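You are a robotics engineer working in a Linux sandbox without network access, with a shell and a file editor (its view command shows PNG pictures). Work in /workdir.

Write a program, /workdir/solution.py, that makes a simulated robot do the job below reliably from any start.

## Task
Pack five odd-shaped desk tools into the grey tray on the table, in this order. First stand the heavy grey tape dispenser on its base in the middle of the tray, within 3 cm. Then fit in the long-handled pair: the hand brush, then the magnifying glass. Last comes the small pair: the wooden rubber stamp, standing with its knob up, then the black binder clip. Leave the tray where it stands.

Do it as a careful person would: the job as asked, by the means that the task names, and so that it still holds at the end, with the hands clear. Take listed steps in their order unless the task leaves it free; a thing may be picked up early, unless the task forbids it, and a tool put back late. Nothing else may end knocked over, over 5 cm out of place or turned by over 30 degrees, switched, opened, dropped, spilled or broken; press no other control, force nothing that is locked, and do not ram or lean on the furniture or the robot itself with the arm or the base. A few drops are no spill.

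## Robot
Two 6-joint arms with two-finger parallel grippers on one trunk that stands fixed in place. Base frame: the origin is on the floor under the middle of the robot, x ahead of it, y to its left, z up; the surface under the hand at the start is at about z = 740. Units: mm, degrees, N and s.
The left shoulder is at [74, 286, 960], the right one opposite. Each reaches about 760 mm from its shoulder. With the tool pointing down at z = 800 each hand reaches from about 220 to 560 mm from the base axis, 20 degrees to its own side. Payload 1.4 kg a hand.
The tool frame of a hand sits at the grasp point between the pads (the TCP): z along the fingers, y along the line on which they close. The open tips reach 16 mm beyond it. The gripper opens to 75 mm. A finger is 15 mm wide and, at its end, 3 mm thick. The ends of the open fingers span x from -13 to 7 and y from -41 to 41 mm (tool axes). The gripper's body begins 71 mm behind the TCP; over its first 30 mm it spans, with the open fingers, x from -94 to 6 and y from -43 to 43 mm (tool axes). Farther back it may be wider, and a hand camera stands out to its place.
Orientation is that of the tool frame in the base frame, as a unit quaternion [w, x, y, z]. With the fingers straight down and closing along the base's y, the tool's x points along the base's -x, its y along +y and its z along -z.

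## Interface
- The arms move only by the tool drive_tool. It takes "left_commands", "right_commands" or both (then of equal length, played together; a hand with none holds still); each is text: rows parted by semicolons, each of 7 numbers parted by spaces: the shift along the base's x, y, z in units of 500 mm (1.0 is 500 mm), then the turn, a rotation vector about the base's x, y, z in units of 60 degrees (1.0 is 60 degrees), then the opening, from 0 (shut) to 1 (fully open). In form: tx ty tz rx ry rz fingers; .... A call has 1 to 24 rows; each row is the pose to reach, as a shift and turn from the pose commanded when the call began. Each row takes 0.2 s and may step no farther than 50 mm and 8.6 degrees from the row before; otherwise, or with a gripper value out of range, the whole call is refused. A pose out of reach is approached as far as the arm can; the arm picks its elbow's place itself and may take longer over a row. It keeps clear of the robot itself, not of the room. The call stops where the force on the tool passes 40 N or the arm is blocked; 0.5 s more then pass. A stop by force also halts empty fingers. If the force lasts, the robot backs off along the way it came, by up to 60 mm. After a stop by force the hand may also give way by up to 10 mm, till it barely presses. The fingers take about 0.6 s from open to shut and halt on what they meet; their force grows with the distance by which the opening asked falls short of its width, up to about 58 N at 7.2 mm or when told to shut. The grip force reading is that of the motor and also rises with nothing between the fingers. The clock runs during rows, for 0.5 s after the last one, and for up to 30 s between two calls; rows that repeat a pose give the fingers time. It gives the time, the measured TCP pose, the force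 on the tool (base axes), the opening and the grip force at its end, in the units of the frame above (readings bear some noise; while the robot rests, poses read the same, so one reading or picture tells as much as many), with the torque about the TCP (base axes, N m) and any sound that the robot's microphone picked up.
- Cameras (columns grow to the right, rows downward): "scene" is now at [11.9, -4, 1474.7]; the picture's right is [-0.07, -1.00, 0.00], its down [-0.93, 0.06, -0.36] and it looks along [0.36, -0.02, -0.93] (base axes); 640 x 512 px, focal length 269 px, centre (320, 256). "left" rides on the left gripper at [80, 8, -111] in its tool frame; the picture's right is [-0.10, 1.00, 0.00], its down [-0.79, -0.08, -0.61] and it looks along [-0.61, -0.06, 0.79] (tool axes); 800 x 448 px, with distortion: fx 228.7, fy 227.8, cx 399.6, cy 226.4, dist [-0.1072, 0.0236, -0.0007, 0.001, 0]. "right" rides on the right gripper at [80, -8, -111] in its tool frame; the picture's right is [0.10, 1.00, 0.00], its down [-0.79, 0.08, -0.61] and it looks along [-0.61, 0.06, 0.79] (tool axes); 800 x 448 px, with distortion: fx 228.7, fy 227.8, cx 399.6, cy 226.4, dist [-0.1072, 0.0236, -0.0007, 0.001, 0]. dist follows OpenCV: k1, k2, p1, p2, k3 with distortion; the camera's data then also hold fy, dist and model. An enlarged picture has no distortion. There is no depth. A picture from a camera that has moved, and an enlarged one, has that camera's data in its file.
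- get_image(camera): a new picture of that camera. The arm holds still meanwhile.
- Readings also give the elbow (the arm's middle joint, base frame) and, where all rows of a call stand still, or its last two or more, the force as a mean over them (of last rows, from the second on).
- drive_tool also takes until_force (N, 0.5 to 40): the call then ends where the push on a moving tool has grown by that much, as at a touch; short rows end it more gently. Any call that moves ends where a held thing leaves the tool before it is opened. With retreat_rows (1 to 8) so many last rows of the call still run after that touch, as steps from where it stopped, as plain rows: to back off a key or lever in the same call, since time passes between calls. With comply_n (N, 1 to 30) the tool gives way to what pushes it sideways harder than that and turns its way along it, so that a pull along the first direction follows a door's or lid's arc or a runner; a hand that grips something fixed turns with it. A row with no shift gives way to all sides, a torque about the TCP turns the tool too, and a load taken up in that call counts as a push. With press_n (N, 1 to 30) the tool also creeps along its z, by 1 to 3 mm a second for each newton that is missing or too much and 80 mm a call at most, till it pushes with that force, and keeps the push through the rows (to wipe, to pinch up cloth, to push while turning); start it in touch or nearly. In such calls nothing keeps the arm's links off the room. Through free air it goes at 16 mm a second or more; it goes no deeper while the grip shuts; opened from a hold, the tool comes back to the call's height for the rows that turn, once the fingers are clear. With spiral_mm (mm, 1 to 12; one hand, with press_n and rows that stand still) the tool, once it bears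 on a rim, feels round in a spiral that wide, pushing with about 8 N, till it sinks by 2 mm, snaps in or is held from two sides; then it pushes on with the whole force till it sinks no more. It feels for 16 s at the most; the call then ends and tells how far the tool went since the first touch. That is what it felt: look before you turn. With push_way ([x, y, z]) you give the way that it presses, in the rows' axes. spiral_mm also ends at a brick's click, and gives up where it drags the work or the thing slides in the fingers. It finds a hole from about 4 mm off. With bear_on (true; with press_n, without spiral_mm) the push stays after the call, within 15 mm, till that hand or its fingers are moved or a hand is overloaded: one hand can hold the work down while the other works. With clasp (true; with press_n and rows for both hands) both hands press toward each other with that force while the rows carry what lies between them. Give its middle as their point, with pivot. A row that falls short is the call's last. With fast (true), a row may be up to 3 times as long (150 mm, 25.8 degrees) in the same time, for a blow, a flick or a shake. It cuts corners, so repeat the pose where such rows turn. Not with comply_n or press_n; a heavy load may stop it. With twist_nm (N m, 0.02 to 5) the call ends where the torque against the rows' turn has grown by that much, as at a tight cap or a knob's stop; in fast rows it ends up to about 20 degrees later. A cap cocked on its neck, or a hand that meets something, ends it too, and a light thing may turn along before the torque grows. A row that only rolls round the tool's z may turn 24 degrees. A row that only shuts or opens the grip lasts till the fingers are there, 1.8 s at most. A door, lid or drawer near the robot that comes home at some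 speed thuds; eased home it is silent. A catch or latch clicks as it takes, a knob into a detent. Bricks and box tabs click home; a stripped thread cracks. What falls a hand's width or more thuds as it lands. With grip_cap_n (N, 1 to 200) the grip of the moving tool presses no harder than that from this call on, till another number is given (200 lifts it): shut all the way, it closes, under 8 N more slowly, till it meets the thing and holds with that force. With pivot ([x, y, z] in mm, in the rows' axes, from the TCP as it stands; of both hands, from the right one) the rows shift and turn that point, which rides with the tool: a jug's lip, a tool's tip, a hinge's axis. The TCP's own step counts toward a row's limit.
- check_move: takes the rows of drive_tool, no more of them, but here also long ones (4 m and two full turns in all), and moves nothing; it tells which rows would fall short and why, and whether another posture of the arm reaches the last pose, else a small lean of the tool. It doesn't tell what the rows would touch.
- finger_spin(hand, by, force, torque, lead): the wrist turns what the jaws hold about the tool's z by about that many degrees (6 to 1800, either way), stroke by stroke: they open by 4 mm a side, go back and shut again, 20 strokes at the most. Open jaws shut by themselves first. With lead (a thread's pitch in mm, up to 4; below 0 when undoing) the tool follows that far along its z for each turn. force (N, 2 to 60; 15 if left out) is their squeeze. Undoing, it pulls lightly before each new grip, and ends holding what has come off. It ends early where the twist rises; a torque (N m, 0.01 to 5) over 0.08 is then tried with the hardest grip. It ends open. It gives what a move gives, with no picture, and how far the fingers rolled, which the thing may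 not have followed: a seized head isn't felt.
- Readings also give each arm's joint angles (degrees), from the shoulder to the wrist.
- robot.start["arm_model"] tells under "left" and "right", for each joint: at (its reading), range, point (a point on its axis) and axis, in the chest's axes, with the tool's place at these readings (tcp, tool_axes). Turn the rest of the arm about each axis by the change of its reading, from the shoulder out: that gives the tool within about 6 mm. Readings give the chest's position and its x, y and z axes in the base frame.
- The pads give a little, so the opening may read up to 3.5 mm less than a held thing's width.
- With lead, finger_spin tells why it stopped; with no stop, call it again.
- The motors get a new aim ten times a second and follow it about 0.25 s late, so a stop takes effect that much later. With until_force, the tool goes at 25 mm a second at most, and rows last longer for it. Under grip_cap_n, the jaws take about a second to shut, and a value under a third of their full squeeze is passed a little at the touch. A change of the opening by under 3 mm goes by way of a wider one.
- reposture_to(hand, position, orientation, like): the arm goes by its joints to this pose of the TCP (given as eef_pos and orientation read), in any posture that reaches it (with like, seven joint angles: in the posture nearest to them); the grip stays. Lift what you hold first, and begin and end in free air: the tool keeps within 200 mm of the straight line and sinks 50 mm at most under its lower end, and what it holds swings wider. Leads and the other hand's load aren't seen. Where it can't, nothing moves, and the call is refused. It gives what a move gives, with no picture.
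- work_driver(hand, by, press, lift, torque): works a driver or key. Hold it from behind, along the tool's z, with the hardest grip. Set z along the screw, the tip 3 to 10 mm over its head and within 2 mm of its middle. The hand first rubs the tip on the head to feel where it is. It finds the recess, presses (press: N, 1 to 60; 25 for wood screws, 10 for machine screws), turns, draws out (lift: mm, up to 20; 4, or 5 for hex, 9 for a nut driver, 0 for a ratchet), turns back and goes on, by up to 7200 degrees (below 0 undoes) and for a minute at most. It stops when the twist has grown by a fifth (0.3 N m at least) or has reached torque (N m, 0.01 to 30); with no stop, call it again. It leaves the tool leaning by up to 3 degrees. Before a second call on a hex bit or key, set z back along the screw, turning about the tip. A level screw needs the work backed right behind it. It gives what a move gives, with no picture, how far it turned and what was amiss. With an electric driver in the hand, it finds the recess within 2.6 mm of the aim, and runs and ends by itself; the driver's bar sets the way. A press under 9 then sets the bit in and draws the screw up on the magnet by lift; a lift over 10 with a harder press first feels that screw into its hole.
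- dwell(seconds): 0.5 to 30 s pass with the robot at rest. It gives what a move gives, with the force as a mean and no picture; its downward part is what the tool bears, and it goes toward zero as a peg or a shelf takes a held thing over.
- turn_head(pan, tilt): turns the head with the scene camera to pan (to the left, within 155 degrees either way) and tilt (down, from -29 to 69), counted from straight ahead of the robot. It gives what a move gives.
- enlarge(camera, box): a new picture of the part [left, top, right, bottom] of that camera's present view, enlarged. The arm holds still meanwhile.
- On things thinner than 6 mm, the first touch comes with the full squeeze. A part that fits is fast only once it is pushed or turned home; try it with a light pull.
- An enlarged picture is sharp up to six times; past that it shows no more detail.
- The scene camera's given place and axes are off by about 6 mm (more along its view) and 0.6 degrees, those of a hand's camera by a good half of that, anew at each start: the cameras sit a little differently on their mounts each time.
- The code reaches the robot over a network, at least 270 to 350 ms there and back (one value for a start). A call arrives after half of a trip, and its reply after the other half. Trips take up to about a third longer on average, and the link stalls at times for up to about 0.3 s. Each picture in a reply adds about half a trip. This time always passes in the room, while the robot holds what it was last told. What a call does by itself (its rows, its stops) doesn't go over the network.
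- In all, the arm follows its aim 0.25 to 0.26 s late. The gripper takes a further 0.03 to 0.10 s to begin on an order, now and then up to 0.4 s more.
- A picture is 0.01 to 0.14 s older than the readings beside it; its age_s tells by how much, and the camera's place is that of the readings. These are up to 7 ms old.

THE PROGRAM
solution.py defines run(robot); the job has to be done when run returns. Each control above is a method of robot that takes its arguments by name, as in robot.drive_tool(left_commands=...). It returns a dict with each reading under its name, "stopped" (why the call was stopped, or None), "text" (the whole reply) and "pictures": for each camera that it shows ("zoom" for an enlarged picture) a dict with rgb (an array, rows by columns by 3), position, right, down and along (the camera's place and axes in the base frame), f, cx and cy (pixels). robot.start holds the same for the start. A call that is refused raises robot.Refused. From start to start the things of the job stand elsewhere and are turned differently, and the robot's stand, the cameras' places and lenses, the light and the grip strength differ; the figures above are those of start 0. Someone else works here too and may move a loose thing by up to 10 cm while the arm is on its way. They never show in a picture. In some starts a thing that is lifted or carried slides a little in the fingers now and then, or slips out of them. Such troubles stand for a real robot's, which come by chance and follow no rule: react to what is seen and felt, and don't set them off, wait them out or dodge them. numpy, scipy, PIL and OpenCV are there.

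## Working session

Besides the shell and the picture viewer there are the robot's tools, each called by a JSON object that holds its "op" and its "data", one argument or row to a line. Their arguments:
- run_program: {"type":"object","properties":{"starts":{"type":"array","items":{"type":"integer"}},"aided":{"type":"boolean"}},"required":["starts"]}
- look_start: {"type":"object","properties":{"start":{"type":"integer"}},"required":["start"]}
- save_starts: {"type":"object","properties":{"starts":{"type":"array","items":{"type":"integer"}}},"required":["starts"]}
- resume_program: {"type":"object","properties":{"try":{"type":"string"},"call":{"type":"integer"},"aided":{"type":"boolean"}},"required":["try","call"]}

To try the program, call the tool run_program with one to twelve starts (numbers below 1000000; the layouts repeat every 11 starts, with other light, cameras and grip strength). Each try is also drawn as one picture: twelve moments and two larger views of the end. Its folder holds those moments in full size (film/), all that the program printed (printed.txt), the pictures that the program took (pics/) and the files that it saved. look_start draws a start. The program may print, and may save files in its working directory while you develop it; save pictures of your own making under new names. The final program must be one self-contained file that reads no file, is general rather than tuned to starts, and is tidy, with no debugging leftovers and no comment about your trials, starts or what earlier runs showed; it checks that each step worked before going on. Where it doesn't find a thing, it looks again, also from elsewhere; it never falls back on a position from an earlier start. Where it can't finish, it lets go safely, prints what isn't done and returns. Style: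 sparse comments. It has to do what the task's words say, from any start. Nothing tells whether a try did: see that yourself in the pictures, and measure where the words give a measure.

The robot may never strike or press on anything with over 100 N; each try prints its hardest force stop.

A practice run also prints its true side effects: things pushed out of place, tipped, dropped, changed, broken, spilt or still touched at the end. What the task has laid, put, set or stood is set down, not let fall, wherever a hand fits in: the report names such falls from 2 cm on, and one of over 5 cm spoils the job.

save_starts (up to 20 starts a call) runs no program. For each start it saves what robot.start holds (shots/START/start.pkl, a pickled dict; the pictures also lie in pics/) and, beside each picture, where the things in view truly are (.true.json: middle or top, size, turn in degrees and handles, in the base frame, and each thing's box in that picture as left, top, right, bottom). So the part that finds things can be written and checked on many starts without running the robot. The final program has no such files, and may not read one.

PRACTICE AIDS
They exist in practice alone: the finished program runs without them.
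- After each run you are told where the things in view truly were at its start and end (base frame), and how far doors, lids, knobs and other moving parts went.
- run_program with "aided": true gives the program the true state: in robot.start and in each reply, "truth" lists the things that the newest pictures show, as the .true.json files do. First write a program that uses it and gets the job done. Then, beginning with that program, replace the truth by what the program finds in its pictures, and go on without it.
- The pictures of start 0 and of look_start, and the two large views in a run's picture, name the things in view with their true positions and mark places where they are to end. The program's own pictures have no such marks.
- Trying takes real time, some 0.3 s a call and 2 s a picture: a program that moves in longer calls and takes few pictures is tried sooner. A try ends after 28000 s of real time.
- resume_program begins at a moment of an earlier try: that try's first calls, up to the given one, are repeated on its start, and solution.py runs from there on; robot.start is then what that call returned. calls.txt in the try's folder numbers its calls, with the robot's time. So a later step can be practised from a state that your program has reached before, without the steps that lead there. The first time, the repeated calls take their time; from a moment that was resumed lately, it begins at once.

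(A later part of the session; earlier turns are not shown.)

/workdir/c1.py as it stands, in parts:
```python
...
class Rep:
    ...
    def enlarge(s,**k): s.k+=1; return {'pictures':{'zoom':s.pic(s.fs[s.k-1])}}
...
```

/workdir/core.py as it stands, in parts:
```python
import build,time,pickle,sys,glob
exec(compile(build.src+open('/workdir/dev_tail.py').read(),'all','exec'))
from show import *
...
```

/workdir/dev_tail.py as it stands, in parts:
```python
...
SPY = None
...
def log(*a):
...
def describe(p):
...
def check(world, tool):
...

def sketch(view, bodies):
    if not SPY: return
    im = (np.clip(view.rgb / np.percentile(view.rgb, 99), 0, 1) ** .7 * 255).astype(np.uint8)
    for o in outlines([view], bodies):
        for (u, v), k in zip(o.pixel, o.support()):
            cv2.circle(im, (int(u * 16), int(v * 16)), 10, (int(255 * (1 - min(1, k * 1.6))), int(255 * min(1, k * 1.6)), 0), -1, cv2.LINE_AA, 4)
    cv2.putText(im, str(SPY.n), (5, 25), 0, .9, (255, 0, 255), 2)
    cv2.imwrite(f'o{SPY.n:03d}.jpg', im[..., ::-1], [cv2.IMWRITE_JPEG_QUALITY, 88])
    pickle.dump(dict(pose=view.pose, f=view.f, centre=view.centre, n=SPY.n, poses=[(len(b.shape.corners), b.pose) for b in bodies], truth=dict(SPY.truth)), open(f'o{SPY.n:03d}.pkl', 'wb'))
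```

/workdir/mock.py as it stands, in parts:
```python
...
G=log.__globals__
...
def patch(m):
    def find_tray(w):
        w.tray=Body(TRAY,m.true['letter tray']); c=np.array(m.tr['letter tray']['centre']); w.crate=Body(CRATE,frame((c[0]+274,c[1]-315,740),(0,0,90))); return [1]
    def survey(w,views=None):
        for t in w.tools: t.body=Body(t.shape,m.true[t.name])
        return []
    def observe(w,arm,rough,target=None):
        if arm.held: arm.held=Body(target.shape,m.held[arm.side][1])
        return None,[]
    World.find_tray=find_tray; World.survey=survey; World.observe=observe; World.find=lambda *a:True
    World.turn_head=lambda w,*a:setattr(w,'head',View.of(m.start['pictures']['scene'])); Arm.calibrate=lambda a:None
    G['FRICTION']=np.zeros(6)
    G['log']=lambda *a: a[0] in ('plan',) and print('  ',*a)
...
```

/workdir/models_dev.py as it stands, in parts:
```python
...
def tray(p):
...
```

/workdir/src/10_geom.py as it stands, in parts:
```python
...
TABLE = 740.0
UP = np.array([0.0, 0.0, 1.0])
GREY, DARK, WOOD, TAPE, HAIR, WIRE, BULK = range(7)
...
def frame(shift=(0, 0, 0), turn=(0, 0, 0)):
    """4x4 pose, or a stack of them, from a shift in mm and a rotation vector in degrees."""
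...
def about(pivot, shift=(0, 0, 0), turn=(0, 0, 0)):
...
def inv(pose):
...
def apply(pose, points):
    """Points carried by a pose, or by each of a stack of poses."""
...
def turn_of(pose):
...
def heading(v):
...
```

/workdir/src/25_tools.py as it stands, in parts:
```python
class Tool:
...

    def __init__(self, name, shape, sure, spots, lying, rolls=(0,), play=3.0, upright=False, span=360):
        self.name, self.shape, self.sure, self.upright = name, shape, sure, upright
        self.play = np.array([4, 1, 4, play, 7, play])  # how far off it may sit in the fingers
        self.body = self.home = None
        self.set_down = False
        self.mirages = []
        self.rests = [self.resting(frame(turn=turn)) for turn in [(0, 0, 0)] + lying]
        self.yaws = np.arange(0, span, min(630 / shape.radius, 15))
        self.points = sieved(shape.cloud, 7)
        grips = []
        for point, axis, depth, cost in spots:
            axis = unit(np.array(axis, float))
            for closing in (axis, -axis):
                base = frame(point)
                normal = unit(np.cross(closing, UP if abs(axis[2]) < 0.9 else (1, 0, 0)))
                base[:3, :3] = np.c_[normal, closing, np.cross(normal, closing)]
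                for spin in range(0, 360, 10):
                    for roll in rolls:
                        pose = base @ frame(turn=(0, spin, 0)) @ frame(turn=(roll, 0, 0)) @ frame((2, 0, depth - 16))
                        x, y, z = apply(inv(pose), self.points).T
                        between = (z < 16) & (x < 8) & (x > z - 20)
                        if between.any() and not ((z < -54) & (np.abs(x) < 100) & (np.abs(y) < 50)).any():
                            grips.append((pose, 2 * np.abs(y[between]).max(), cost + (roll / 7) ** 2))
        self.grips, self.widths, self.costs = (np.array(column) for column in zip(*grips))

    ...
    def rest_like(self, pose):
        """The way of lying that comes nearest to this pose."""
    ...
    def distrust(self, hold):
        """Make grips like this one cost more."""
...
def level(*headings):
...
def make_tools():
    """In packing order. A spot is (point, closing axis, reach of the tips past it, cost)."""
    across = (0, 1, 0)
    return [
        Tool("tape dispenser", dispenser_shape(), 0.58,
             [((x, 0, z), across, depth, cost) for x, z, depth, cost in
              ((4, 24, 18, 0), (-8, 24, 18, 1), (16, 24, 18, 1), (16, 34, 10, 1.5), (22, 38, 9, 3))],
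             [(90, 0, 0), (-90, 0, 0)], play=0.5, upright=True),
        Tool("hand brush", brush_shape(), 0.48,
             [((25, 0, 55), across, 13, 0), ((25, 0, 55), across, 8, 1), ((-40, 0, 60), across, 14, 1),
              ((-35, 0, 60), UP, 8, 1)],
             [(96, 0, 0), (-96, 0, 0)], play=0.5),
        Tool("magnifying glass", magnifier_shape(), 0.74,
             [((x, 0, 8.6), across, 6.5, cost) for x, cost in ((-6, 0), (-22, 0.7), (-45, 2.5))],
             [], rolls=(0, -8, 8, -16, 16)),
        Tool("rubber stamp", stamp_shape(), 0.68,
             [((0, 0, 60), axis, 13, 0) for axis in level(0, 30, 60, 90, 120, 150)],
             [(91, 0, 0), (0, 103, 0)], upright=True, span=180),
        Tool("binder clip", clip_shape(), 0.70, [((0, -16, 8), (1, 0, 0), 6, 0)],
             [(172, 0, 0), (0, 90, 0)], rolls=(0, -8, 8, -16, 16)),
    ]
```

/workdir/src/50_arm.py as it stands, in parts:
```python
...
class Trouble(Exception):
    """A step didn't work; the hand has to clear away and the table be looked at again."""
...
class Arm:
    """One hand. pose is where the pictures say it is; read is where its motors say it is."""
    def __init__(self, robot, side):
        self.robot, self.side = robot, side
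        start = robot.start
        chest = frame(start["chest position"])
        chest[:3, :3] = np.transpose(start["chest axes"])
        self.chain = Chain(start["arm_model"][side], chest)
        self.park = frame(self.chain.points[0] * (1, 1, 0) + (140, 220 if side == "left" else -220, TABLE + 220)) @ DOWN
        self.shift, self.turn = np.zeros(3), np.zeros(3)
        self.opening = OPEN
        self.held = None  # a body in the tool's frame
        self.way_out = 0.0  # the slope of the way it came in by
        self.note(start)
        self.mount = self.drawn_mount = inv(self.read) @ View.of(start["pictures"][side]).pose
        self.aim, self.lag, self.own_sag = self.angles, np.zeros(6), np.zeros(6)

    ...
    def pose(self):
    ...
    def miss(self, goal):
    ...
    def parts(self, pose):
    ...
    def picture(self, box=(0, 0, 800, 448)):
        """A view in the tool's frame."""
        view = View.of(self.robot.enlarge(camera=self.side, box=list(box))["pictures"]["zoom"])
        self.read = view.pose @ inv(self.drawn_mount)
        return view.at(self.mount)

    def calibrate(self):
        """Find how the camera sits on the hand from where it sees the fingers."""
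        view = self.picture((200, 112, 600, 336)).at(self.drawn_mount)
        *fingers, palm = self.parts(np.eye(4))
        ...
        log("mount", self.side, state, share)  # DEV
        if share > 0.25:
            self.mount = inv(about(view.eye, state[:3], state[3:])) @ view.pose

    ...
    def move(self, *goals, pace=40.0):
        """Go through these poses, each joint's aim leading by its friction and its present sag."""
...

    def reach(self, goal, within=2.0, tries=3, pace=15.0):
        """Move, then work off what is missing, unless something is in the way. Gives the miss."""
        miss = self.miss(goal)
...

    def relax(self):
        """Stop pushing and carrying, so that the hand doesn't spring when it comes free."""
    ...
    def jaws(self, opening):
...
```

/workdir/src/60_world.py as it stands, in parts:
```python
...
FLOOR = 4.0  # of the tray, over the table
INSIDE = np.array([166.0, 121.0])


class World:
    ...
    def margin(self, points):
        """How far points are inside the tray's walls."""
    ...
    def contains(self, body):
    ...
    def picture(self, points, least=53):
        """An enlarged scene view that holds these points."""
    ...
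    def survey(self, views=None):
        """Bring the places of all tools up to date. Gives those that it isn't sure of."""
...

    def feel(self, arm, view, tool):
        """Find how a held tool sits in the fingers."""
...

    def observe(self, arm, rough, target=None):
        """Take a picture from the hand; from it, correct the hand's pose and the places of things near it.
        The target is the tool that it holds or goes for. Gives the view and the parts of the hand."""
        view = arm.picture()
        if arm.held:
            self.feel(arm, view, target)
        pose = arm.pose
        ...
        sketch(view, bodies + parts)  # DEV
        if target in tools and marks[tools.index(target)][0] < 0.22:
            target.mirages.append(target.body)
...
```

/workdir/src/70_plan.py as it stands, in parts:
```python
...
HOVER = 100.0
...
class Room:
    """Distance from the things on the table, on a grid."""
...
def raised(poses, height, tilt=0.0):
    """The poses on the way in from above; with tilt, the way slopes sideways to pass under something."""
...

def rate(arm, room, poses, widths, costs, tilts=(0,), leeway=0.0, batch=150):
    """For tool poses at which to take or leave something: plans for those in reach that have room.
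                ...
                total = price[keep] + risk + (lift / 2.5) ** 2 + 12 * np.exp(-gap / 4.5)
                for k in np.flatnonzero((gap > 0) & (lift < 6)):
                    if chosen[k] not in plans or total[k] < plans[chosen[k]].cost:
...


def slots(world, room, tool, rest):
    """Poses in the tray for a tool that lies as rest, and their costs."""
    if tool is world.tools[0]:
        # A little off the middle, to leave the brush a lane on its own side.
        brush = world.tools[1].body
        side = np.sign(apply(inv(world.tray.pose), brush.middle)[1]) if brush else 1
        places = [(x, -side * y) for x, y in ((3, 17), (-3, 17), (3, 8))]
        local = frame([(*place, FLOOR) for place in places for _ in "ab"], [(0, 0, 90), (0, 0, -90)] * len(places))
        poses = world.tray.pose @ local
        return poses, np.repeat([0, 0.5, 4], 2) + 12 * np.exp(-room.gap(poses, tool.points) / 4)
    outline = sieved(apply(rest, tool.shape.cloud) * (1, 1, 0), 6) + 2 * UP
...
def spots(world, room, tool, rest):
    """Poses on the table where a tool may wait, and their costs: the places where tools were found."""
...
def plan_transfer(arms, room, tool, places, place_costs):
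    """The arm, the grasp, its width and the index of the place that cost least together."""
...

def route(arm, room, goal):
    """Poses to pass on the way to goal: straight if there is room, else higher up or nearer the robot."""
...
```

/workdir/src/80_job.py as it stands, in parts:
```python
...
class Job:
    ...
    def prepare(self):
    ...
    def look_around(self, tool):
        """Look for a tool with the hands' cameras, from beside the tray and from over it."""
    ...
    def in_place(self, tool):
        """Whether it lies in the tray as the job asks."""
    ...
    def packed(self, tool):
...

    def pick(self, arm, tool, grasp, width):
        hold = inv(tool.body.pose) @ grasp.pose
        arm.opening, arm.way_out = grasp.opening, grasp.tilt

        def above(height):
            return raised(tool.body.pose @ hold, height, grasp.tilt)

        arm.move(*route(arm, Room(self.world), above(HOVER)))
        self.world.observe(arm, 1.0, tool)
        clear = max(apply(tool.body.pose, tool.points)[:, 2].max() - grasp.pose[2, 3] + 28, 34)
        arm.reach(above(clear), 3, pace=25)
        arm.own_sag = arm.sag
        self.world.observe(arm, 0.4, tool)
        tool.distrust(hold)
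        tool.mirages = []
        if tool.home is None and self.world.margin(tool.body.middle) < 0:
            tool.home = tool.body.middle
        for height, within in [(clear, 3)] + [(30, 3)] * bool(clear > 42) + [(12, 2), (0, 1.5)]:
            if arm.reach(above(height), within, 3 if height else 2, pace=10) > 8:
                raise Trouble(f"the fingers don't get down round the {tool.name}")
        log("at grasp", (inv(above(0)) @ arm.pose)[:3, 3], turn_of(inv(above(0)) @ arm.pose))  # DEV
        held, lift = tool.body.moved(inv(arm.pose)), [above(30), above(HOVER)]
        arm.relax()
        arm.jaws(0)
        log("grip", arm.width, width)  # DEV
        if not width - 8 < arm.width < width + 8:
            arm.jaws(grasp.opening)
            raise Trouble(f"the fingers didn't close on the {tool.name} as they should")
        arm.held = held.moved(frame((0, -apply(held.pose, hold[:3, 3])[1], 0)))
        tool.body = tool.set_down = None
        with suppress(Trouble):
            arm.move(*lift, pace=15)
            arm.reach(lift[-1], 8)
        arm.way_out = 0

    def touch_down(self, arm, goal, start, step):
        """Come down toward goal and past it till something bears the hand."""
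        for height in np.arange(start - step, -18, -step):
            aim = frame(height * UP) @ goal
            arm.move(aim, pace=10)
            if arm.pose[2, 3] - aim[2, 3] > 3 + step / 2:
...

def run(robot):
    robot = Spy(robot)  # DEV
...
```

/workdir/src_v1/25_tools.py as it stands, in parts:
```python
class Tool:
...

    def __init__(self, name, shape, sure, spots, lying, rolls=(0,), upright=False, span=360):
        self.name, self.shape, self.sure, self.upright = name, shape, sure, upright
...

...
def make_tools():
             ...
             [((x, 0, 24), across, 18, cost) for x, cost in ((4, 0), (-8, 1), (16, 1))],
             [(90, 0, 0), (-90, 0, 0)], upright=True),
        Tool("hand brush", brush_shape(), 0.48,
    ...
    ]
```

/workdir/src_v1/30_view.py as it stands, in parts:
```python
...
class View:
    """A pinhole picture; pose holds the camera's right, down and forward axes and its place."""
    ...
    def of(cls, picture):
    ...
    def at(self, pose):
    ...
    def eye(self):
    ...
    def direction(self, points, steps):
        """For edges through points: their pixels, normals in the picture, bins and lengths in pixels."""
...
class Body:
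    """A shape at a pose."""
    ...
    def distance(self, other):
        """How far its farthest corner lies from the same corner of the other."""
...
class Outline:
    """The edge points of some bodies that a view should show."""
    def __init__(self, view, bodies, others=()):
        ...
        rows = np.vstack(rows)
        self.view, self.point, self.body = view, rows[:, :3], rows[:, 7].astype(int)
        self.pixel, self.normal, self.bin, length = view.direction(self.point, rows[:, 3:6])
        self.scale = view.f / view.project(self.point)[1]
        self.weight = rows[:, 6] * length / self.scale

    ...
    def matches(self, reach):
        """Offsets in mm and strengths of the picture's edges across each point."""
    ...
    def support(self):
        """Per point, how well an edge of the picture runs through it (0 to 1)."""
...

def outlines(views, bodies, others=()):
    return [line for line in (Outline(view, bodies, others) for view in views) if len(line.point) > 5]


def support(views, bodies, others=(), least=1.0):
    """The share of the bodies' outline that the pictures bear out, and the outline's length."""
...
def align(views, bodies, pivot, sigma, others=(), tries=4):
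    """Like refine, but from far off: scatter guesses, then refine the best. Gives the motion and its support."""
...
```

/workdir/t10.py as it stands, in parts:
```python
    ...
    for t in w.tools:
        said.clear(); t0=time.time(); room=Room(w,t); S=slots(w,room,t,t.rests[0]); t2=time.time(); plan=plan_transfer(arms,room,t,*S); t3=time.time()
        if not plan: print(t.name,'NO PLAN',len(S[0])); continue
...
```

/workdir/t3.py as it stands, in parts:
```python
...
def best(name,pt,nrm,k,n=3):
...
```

```bash
cd /workdir; export OMP_NUM_THREADS=1 OPENBLAS_NUM_THREADS=1; cp -r src src_v2; python - <<'E'
def sub(f,*pairs):
    s=open(f).read()
    for a,b in zip(pairs[::2],pairs[1::2]):
        assert s.count(a)==1,(f,a,s.count(a)); s=s.replace(a,b)
    open(f,'w').write(s)
sub('src/30_view.py',
"""        self.view, self.point, self.body = view, rows[:, :3], rows[:, 7].astype(int)
        self.pixel, self.normal, self.bin, length = view.direction(self.point, rows[:, 3:6])
""","""        self.view, self.point, self.step, self.body = view, rows[:, :3], rows[:, 3:6], rows[:, 7].astype(int)
        self.pixel, self.normal, self.bin, length = view.direction(self.point, self.step)
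""",
"""def outlines(views""",'''class Imprint(Shape):
    """A body's shape with just the edges that a view shows of it, where it shows them."""

    def __init__(self, view, body, others):
        vars(self).update(vars(body.shape))
        line = Outline(view, [body], others)
        offset, strength = line.matches(4.0)
        fit = strength * np.exp(-0.5 * (offset / 2.5) ** 2)
        keep = np.flatnonzero(fit.max(1) > 0.3)
        shift = offset[keep, fit[keep].argmax(1), None] * line.normal[keep] @ view.pose[:3, :2].T
        self.edge, self.step = apply(inv(body.pose), line.point[keep] + shift), line.step[keep] @ body.pose[:3, :3]
        self.edge_stuff = np.full(len(keep), GREY)

    def outline(self, eye):
        return np.arange(len(self.edge)), np.ones(len(self.edge), bool)


def outlines(views''')
sub('src/50_arm.py',
"""        view = View.of(self.robot.enlarge(camera=self.side, box=list(box))["pictures"]["zoom"])
        self.read = view.pose @ inv(self.drawn_mount)
        return view.at(self.mount)
""","""        return View.of(self.robot.enlarge(camera=self.side, box=list(box))["pictures"]["zoom"]).at(self.mount)
""",
"self.mount = self.drawn_mount = inv","self.mount = inv",
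"self.picture((200, 112, 600, 336)).at(self.drawn_mount)","self.picture((200, 112, 600, 336))",
"""        self.held = None  # a body in the tool's frame
""","""        self.held = self.imprint = None  # a body in the tool's frame, and how it looked when it was taken
        self.source = None  # the pose at which it was taken
""",
"def reach(self, goal, within=2.0, tries=3, pace=15.0):","def reach(self, goal, within, tries=3, pace=15.0):")
s=open('src/60_world.py').read()
a=s.index('    def feel(self'); b=s.index('    def observe(self')
s=s[:a]+'''    def feel(self, arm, view):
        """Follow the held tool if it no longer looks as it did when it was taken."""
        mark, fingers, pivot = Body(arm.imprint, arm.held.pose), arm.parts(np.eye(4)), np.zeros(3)
        share, length = support([view], [mark], fingers)
        state, better = align([view], [mark], pivot, SLIDE, fingers)
        log("held", share, length, state, better)  # DEV
        if better > max(share + 0.08, 0.4) and length > 60:
            arm.held = arm.held.moved(about(pivot, state[:3], state[3:]))

'''+s[b:]
s=s.replace("self.feel(arm, view, target)","self.feel(arm, view)")
s=s.replace("INSIDE = np.array([166.0, 121.0])\n","INSIDE = np.array([166.0, 121.0])\nSLIDE = np.array([5, 0.5, 5, 1, 6, 1])  # how a thing may shift and turn between the pads\n")
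open('src/60_world.py','w').write(s)
sub('src/60_world.py',
"""        The target is the tool that it holds or goes for.""","""        The target is the tool that it goes for.""",
"""        if target in tools and marks""","""        if target and marks""")
sub('src/25_tools.py',
"rolls=(0,), play=3.0, upright","rolls=(0,), upright",
"        self.play = np.array([4, 1, 4, play, 7, play])  # how far off it may sit in the fingers\n","",
"[(90, 0, 0), (-90, 0, 0)], play=0.5, upright","[(90, 0, 0), (-90, 0, 0)], upright",
"""((4, 24, 18, 0), (-8, 24, 18, 1), (16, 24, 18, 1), (16, 34, 10, 1.5), (22, 38, 9, 3))""","""((4, 24, 14, 0), (-8, 24, 14, 1), (16, 24, 14, 1), (16, 34, 10, 1), (22, 38, 9, 2.5))""",
"""((25, 0, 55), across, 8, 1), ((-40, 0, 60), across, 14, 1),
              ((-35, 0, 60), UP, 8, 1)],
             [(96, 0, 0), (-96, 0, 0)], play=0.5),""","""((25, 0, 55), across, 8, 1), ((-40, 0, 60), across, 14, 2.5),
              ((-35, 0, 60), UP, 8, 1)],
             [(96, 0, 0), (-96, 0, 0)]),""",
"""0.70, [((0, -16, 8), (1, 0, 0), 6, 0)],
""","""0.70,
             [((0, -16, 8), axis, 6, cost) for axis, cost in zip(level(0, -18, 18), (0, 3, 3))] + [((0, 12, 4), (1, 0, 0), 3, 5)],
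""")
sub('src/70_plan.py',
"""        # A little off the middle, to leave the brush a lane on its own side.
""","""        # Lengthwise and a little off the middle, to leave the brush a lane on its own side.
""",
"""        places = [(x, -side * y) for x, y in ((3, 17), (-3, 17), (3, 8))]
        local = frame([(*place, FLOOR) for place in places for _ in "ab"], [(0, 0, 90), (0, 0, -90)] * len(places))
        poses = world.tray.pose @ local
        return poses, np.repeat([0, 0.5, 4], 2) + 12""","""        poses = world.tray.pose @ np.array([frame((x, -side * y, FLOOR), (0, 0, flip - side * yaw))
                                            for x, y, yaw in ((11, 12, 12), (11, 12, 40), (3, 16, 90)) for flip in (0, 180)])
        return poses, np.repeat([0, 3, 4], 2) + 12""")
s=open('src/80_job.py').read()
a=s.index('    def pick(self'); b=s.index('def run(robot)')
s=s[:a]+'''    def pick(self, arm, tool, grasp, width):
        hold = inv(tool.body.pose) @ grasp.pose
        arm.opening, arm.way_out = grasp.opening, grasp.tilt

        def above(height):
            return raised(tool.body.pose @ hold, height, grasp.tilt)

        arm.move(*route(arm, Room(self.world), above(HOVER)))
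        self.world.observe(arm, 1.0, tool)
        clear = max(apply(tool.body.pose, tool.points)[:, 2].max() - grasp.pose[2, 3] + 28, 34)
        arm.reach(above(clear), 5, pace=25)
        arm.own_sag = arm.sag
        self.world.observe(arm, 0.4, tool)
        tool.distrust(hold)
        tool.mirages = []
        if tool.home is None and self.world.margin(tool.body.middle) < 0:
            tool.home = tool.body.middle
        for height, within in [(clear, 4)] + [(30, 4)] * bool(clear > 42) + [(12, 3.5), (0, 2.5)]:
            if arm.reach(above(height), within, 3 if height else 2, pace=10) > 8:
                raise Trouble(f"the fingers don't get down round the {tool.name}")
        log("at grasp", (inv(above(0)) @ arm.pose)[:3, 3], turn_of(inv(above(0)) @ arm.pose))  # DEV
        held, lift = tool.body.moved(inv(arm.pose)), [above(30), above(HOVER)]
        arm.relax()
        arm.jaws(0)
        log("grip", arm.width, width)  # DEV
        if not width - 8 < arm.width < width + 8:
            arm.jaws(grasp.opening)
            raise Trouble(f"the fingers didn't close on the {tool.name} as they should")
        arm.held, arm.source = held.moved(frame((0, -apply(held.pose, hold[:3, 3])[1], 0))), arm.pose
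        view = arm.picture()
        arm.imprint = Imprint(view, arm.held, arm.parts(np.eye(4)))
        sketch(view, [Body(arm.imprint, arm.held.pose)], "i")  # DEV
        tool.body = tool.set_down = None
        with suppress(Trouble):
            arm.move(*lift, pace=15)
            arm.reach(lift[-1], 8)
        arm.way_out = 0

    def touch_down(self, arm, goal, start, step):
        """Come down toward goal and past it till something bears the hand."""
        short = 0
        for height in np.arange(start - step, -18, -step):
            aim = frame(height * UP) @ goal
            arm.move(aim, pace=10)
            before, short = short, arm.pose[2, 3] - aim[2, 3]
            if before > 1 and short > 3 + step / 2:
                break

    def place(self, arm, tool, slot, opening, fall):
        """Set the held tool down at slot; it is let go no higher than fall over it."""
        def above(height):
            return frame(height * UP) @ slot @ inv(arm.held.pose)

        for height, within in ((84, 4), (56, 4), (32, 4), (fall + 5, 3.5)):
            if arm.reach(above(height), within) > 10:
                raise Trouble(f"something is in the way of the {tool.name}")
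            if height == 32:
                self.world.observe(arm, 0.4)
        self.touch_down(arm, above(0), fall + 5, 4)
        height = arm.pose[2, 3] - above(0)[2, 3]
        log("down", height, (inv(above(0)) @ arm.pose)[:3, 3])  # DEV
        if height > fall:
            raise Trouble(f"the {tool.name} doesn't get all the way down")
        arm.relax()
        shift = arm.pose[:2, 3] - above(0)[:2, 3]
        arm.held = None
        tool.body = Body(tool.shape, frame((*shift, 0)) @ slot)
        tool.set_down = tool.body if self.world.contains(tool.body) else None
        before = arm.pose  # DEV
        arm.jaws(max(opening, arm.width + 8))
        log("sprang", arm.pose[:3, 3] - before[:3, 3], check(self.world, tool))  # DEV
        top = raised(arm.pose, HOVER)
        arm.move(raised(arm.pose, 25), pace=10)
        arm.move(top)
        self.world.observe(arm, 0.7)
        log("left", check(self.world, tool))  # DEV

    def deliver(self, arm, room, tool, places, costs, chosen):
        """Carry the held tool to the chosen place, or to another if that turns out not to do."""
        failures = 0
        for _ in range(8):
            try:
                arm.jaws(0)
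                self.rise(arm)
                hover = raised(places[chosen] @ inv(arm.held.pose), HOVER)
                arm.move(*route(arm, room, hover), pace=25)
                arm.reach(hover, 8, 2)
                self.world.observe(arm, 1.0)
                favour = 2.0 * (np.arange(len(costs)) == chosen)
                ends = rate(arm, room, places @ inv(arm.held.pose), np.full(len(costs), arm.width), costs - favour, most_lift=12)
                if not ends:
                    break
                moved = Body(tool.shape, places[chosen])
                chosen = next(iter(ends))
                log("end", chosen, describe(ends[chosen]), (inv(self.world.tray.pose) @ places[chosen])[:3, 3], heading(places[chosen][:3, 0]))  # DEV
                if moved.distance(Body(tool.shape, places[chosen])) < 25:
                    lift = (ends[chosen].pose @ arm.held.pose - places[chosen])[2, 3]
                    return self.place(arm, tool, places[chosen], ends[chosen].opening, min(9 + lift + 4 * failures, 19))
            except Trouble as trouble:
                if not arm.held:
                    raise
                print(trouble)
                log("trouble", trouble)  # DEV
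                failures += 1
                if failures == 4:
                    break
                costs = costs + 2 * failures * (np.linalg.norm(places[:, :2, 3] - places[chosen][:2, 3], axis=1) < 30)
        raise Trouble(f"no place was found for the {tool.name} as it is held")

    def transfer(self, tool):
        world, room = self.world, Room(self.world, tool)
        rest = tool.rests[0] if tool.upright else tool.rest_like(tool.body.pose)
        (inside, costs), (outside, outside_costs) = slots(world, room, tool, rest), spots(world, room, tool, rest)
        if tool is world.tools[-2]:
            costs = costs + crowding(self.arms, room, world.tools[-1], inside)
        plan, first = plan_transfer(self.arms, room, tool, inside, costs), 0
        if not plan and self.in_place(tool):
            tool.set_down = tool.body
            return
        if not plan:
            plan, first = plan_transfer(self.arms, room, tool, outside, outside_costs), len(inside)
        if not plan:
            raise Trouble(f"there is no way to take the {tool.name} and fit it in")
        arm, grasp, width, chosen = plan
        log("plan", tool.name, arm.side, describe(grasp), "table" * bool(first))  # DEV
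        self.pick(arm, tool, grasp, width)
        if not arm.held:
            raise Trouble(f"the {tool.name} has slipped out")
        self.deliver(arm, room, tool, np.concatenate([inside, outside]), np.r_[costs, outside_costs + 25], first + chosen)

    def rise(self, arm):
        """Take the hand, and what it holds, up over the things on the table."""
        points = [apply(arm.pose, [(0, 0, 16)])] + ([apply(arm.pose @ arm.held.pose, arm.held.shape.corners)] if arm.held else [])
        height = TABLE + HOVER - np.vstack(points)[:, 2].min()
        if height > 12:
            path = [raised(arm.pose, h, arm.way_out) for h in (min(30, height), height)]
            arm.move(*path, pace=15)
            arm.reach(path[-1], 10, 2)
        arm.way_out = 0

    def put_back(self, arm):
        """Set what the hand holds down where it came from or, failing that, where it is."""
        with suppress(Trouble):
            self.rise(arm)
            arm.move(*route(arm, Room(self.world), raised(arm.source, HOVER)), pace=25)
        if arm.held:
            height = apply(arm.pose @ arm.held.pose, arm.held.shape.corners)[:, 2].min() - TABLE
            with suppress(Trouble):
                self.touch_down(arm, raised(arm.pose, -height), height, 8)
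        arm.held = None

    def clear_away(self):
        """Take both hands out of the way, empty."""
        for arm, _ in itertools.product(self.arms, range(4)):
            with suppress(Trouble):
                if arm.held:
                    self.put_back(arm)
                if arm.miss(arm.park) > 30:
                    if self.world.tray:
                        arm.relax()
                        if arm.opening == 0:
                            arm.jaws(arm.width + 16)
                        self.rise(arm)
                    arm.move(*(route(arm, Room(self.world), arm.park) if self.world.tray else [arm.park]))

    def run(self):
        if not self.prepare():
            print("Not done: the tray wasn't found, so nothing is packed.")
            return
        tools, tries, doubtful = self.world.tools, Counter(), []
        while tool := next((tool for tool in tools if not self.packed(tool) and tries[tool] < 8), None):
            tries[tool] += 1
            before = tool.body
            try:
                if not tool.body or tool in doubtful and tries[tool] > 1:
                    tries[tool] += 1
                    self.look_around(tool)
                if not tool.body:
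                    raise Trouble(f"the {tool.name} wasn't found")
                self.transfer(tool)
            except Trouble as trouble:
                print(trouble)
                log("trouble", trouble)  # DEV
            self.clear_away()
            tool.body = tool.body or before
            doubtful = self.world.survey()
            for tool in doubtful:
                if tool.set_down and tool.upright:
                    self.look_around(tool)
        left = [tool.name for tool in tools if not self.packed(tool)]
        print("Not done: " + ", ".join(left) if left else "All five tools are packed.")


'''+s[b:]
open('src/80_job.py','w').write(s)
sub('src/70_plan.py',
"tilts=(0,), leeway=0.0, batch=150):","tilts=(0,), leeway=0.0, most_lift=6.0, batch=150):",
"(gap > 0) & (lift < 6)","(gap > 0) & (lift < most_lift)",
"def route(arm",'''def crowding(arms, room, later, places):
    """The cost of each place for coming near the one that suits a later tool best."""
    if not later.body or later.set_down:
        return 0.0
    wanted, costs = slots(room.world, room, later, later.rest_like(later.body.pose))
    plan = plan_transfer(arms, Room(room.world, later), later, wanted, costs)
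    return 6 * np.exp(-np.square((places - wanted[plan[-1]])[:, :2, 3] / 75).sum(1)) if plan else 0.0


def route(arm''')
sub('dev_tail.py',"def sketch(view, bodies):","def sketch(view, bodies, tag='o'):","cv2.imwrite(f'o{SPY.n:03d}.jpg'","cv2.imwrite(f'{tag}{SPY.n:03d}.jpg'","open(f'o{SPY.n:03d}.pkl'","open(f'{tag}{SPY.n:03d}.pkl'")
sub('t10.py',"S=slots(w,room,t,t.rests[0]);","S=slots(w,room,t,t.rests[0]); S=(S[0],S[1]+(crowding(arms,room,w.tools[-1],S[0]) if t is w.tools[-2] else 0)); said.clear();")
sub('mock.py',"if arm.held: arm.held=Body(target.shape,m.held[arm.side][1])","if arm.held: arm.held=Body(arm.held.shape,m.held[arm.side][1])",
"    G['FRICTION']","    Arm.picture=lambda a,*k:View.of(m.start['pictures'][a.side]).at(a.mount)\n    G['FRICTION']")
E
(timeout 560 python t10.py 0 1 2 3 4 5 > /tmp/a.txt 2>&1 &  (timeout 560 python t10.py 6 7 8 9 10; python mock.py 0 0 | tail -3) > /tmp/b.txt 2>&1; wait); cat /tmp/a.txt /tmp/b.txt | cut -c1-140 | grep -v "^ru\|^ha" | sed 's/ open[0-9]*//g'
```

```text
-- 0
ta r 0+0s w57 z26 (c0.1 yaw-90 lean0) (c0.7 yaw-12 lean0) [ 11. -12.] -12 0.0
ma l 2+1s w16 z18 (c0.1 yaw71 lean0) (c4.8 yaw-75 lean0) [-123.  -21.] -75 3.6
bi r 1+2s w14 z18 (c7.0 yaw18 lean10) (c8.7 yaw60 lean10) [111. -66.] 150 0.3
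-- 1
ta r 0+0s w57 z26 (c0.4 yaw-90 lean10) (c1.1 yaw-12 lean10) [ 11. -12.] -12 0.0
ma l 2+0s w16 z18 (c0.3 yaw-31 lean10) (c3.3 yaw-75 lean10) [-120.  -18.] -75 2.3
bi r 1+2s w14 z18 (c6.2 yaw-53 lean10) (c8.8 yaw0 lean10) [-12. -81.] -90 0.2
-- 2
ta r 0+0s w57 z26 (c0.0 yaw-90 lean0) (c0.5 yaw-11 lean0) [ 11. -12.] -11 0.0
ma l 2+0s w16 z18 (c0.0 yaw-24 lean0) (c3.0 yaw-4 lean0) [-54. -72.] 176 0.9
bi r 1+1s w32 z18 (c1.0 yaw41 lean10) (c4.0 yaw76 lean10) [111. -69.] -14 0.4
-- 3
ta r 0+0s w57 z26 (c0.3 yaw-90 lean10) (c0.9 yaw-12 lean10) [ 11. -12.] -12 0.0
ma l 2+0s w16 z18 (c0.1 yaw19 lean0) (c4.2 yaw-75 lean0) [-123.  -21.] -75 3.6
bi r 1+3s w32 z18 (c2.3 yaw-37 lean0) (c8.1 yaw0 lean0) [-15. -78.] -90 0.1
-- 4
ta r 0+0s w57 z26 (c5.0 yaw-90 lean10 tilt8) (c5.6 yaw-12 lean10) [ 11. -12.] -12 0.0
ma l 2+0s w16 z18 (c0.3 yaw-27 lean10) (c3.7 yaw-5 lean10) [-51. -72.] 175 0.9
bi r 1+2s w14 z18 (c6.4 yaw22 lean10) (c8.0 yaw75 lean10) [-126.   18.] 165 0.2
-- 5
ta r 0+0s w57 z26 (c6.3 yaw-90 lean0 tilt8) (c6.8 yaw-12 lean0) [ 11. -12.] -12 0.0
ma l 1+0s w16 z18 (c0.0 yaw3 lean0) (c2.9 yaw-75 lean0) [-120.  -18.] -75 2.3
bi r 0+1s w32 z18 (c0.3 yaw79 lean10) (c2.5 yaw90 lean10) [-21. -78.] 0 0.8
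-- 6
ta r 0+0s w57 z26 (c2.0 yaw-90 lean10 tilt8) (c2.7 yaw-12 lean10) [ 11. -12.] -12 0.0
ma l 2+0s w16 z18 (c1.0 yaw17 lean10) (c4.1 yaw-5 lean10) [-51. -72.] 175 0.9
bi r 1+2s w32 z18 (c1.5 yaw-41 lean0 tilt8) (c5.0 yaw165 lean0) [-114.    6.] -105 0.4
-- 7
ta r 0+0s w57 z26 (c0.4 yaw-90 lean10) (c1.2 yaw-12 lean10) [ 11. -12.] -12 0.0
ma l 2+0s w16 z19 (c1.5 yaw-59 lean20) (c5.5 yaw-10 lean20) [-54. -75.] 170 0.9
bi r 1+1s w32 z18 (c0.8 yaw-33 lean0) (c3.2 yaw-15 lean0) [-111.   12.] -105 0.3
-- 8
ta r 0+0s w57 z26 (c0.4 yaw-90 lean10) (c1.1 yaw-12 lean10) [ 11. -12.] -12 0.0
ma l 2+0s w16 z18 (c0.1 yaw24 lean0) (c4.3 yaw-75 lean0) [-123.  -21.] -75 3.6
bi r 1+1s w32 z18 (c0.3 yaw88 lean10) (c2.6 yaw90 lean10) [-21. -78.] 0 0.8
-- 9
ta r 0+0s w57 z26 (c0.1 yaw-90 lean0) (c0.7 yaw-12 lean0) [ 11. -12.] -12 0.0
ma l 2+0s w16 z18 (c0.3 yaw-103 lean0) (c3.9 yaw-75 lean0) [-120.  -18.] -75 2.3
bi r 1+2s w32 z18 (c1.2 yaw-76 lean10) (c4.3 yaw90 lean10) [-21. -78.] 0 0.8
-- 10
ta r 0+0s w57 z40 (c2.8 yaw-90 lean10 tilt8) (c4.0 yaw-12 lean10) [ 11. -12.] -12 0.0
ma l 2+0s w16 z18 (c0.4 yaw43 lean10) (c5.0 yaw-75 lean10) [-123.  -21.] -75 3.6
bi r 1+1s w32 z18 (c0.3 yaw-86 lean10) (c3.5 yaw90 lean10) [-21. -78.] 0 0.8
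   mock: let go binder clip from 0.0
All five tools are packed.
calls 125 cpu 15
```

```bash
cd /workdir; ls; wc -l src/*.py
```

```text
ba.py
baf.py
baf2.py
build.py
c1.py
c2.py
core.py
crate.pkl
dev_base.py
dev_tail.py
exp1.txt
f1.py
f2.py
f3.py
f4.py
f5.py
f6.py
f7.py
fr.pkl
geom_old.py
h1.py
kin.py
mock.py
models_dev.py
mount.pkl
par.json
pics
runs
shots
show.py
solution.py
src
src_v1
src_v2
st.pkl
start0
t1.py
t10.py
t11.py
t2.py
t3.py
t4.py
t5.py
t6.py
t7.py
t8.py
t9.py
top.py
truth.py
v
view_old.py
  210 src/10_geom.py
  100 src/20_shapes.py
   69 src/25_tools.py
  276 src/30_view.py
   59 src/40_find.py
  202 src/50_arm.py
  193 src/60_world.py
  194 src/70_plan.py
  249 src/80_job.py
 1552 total
```

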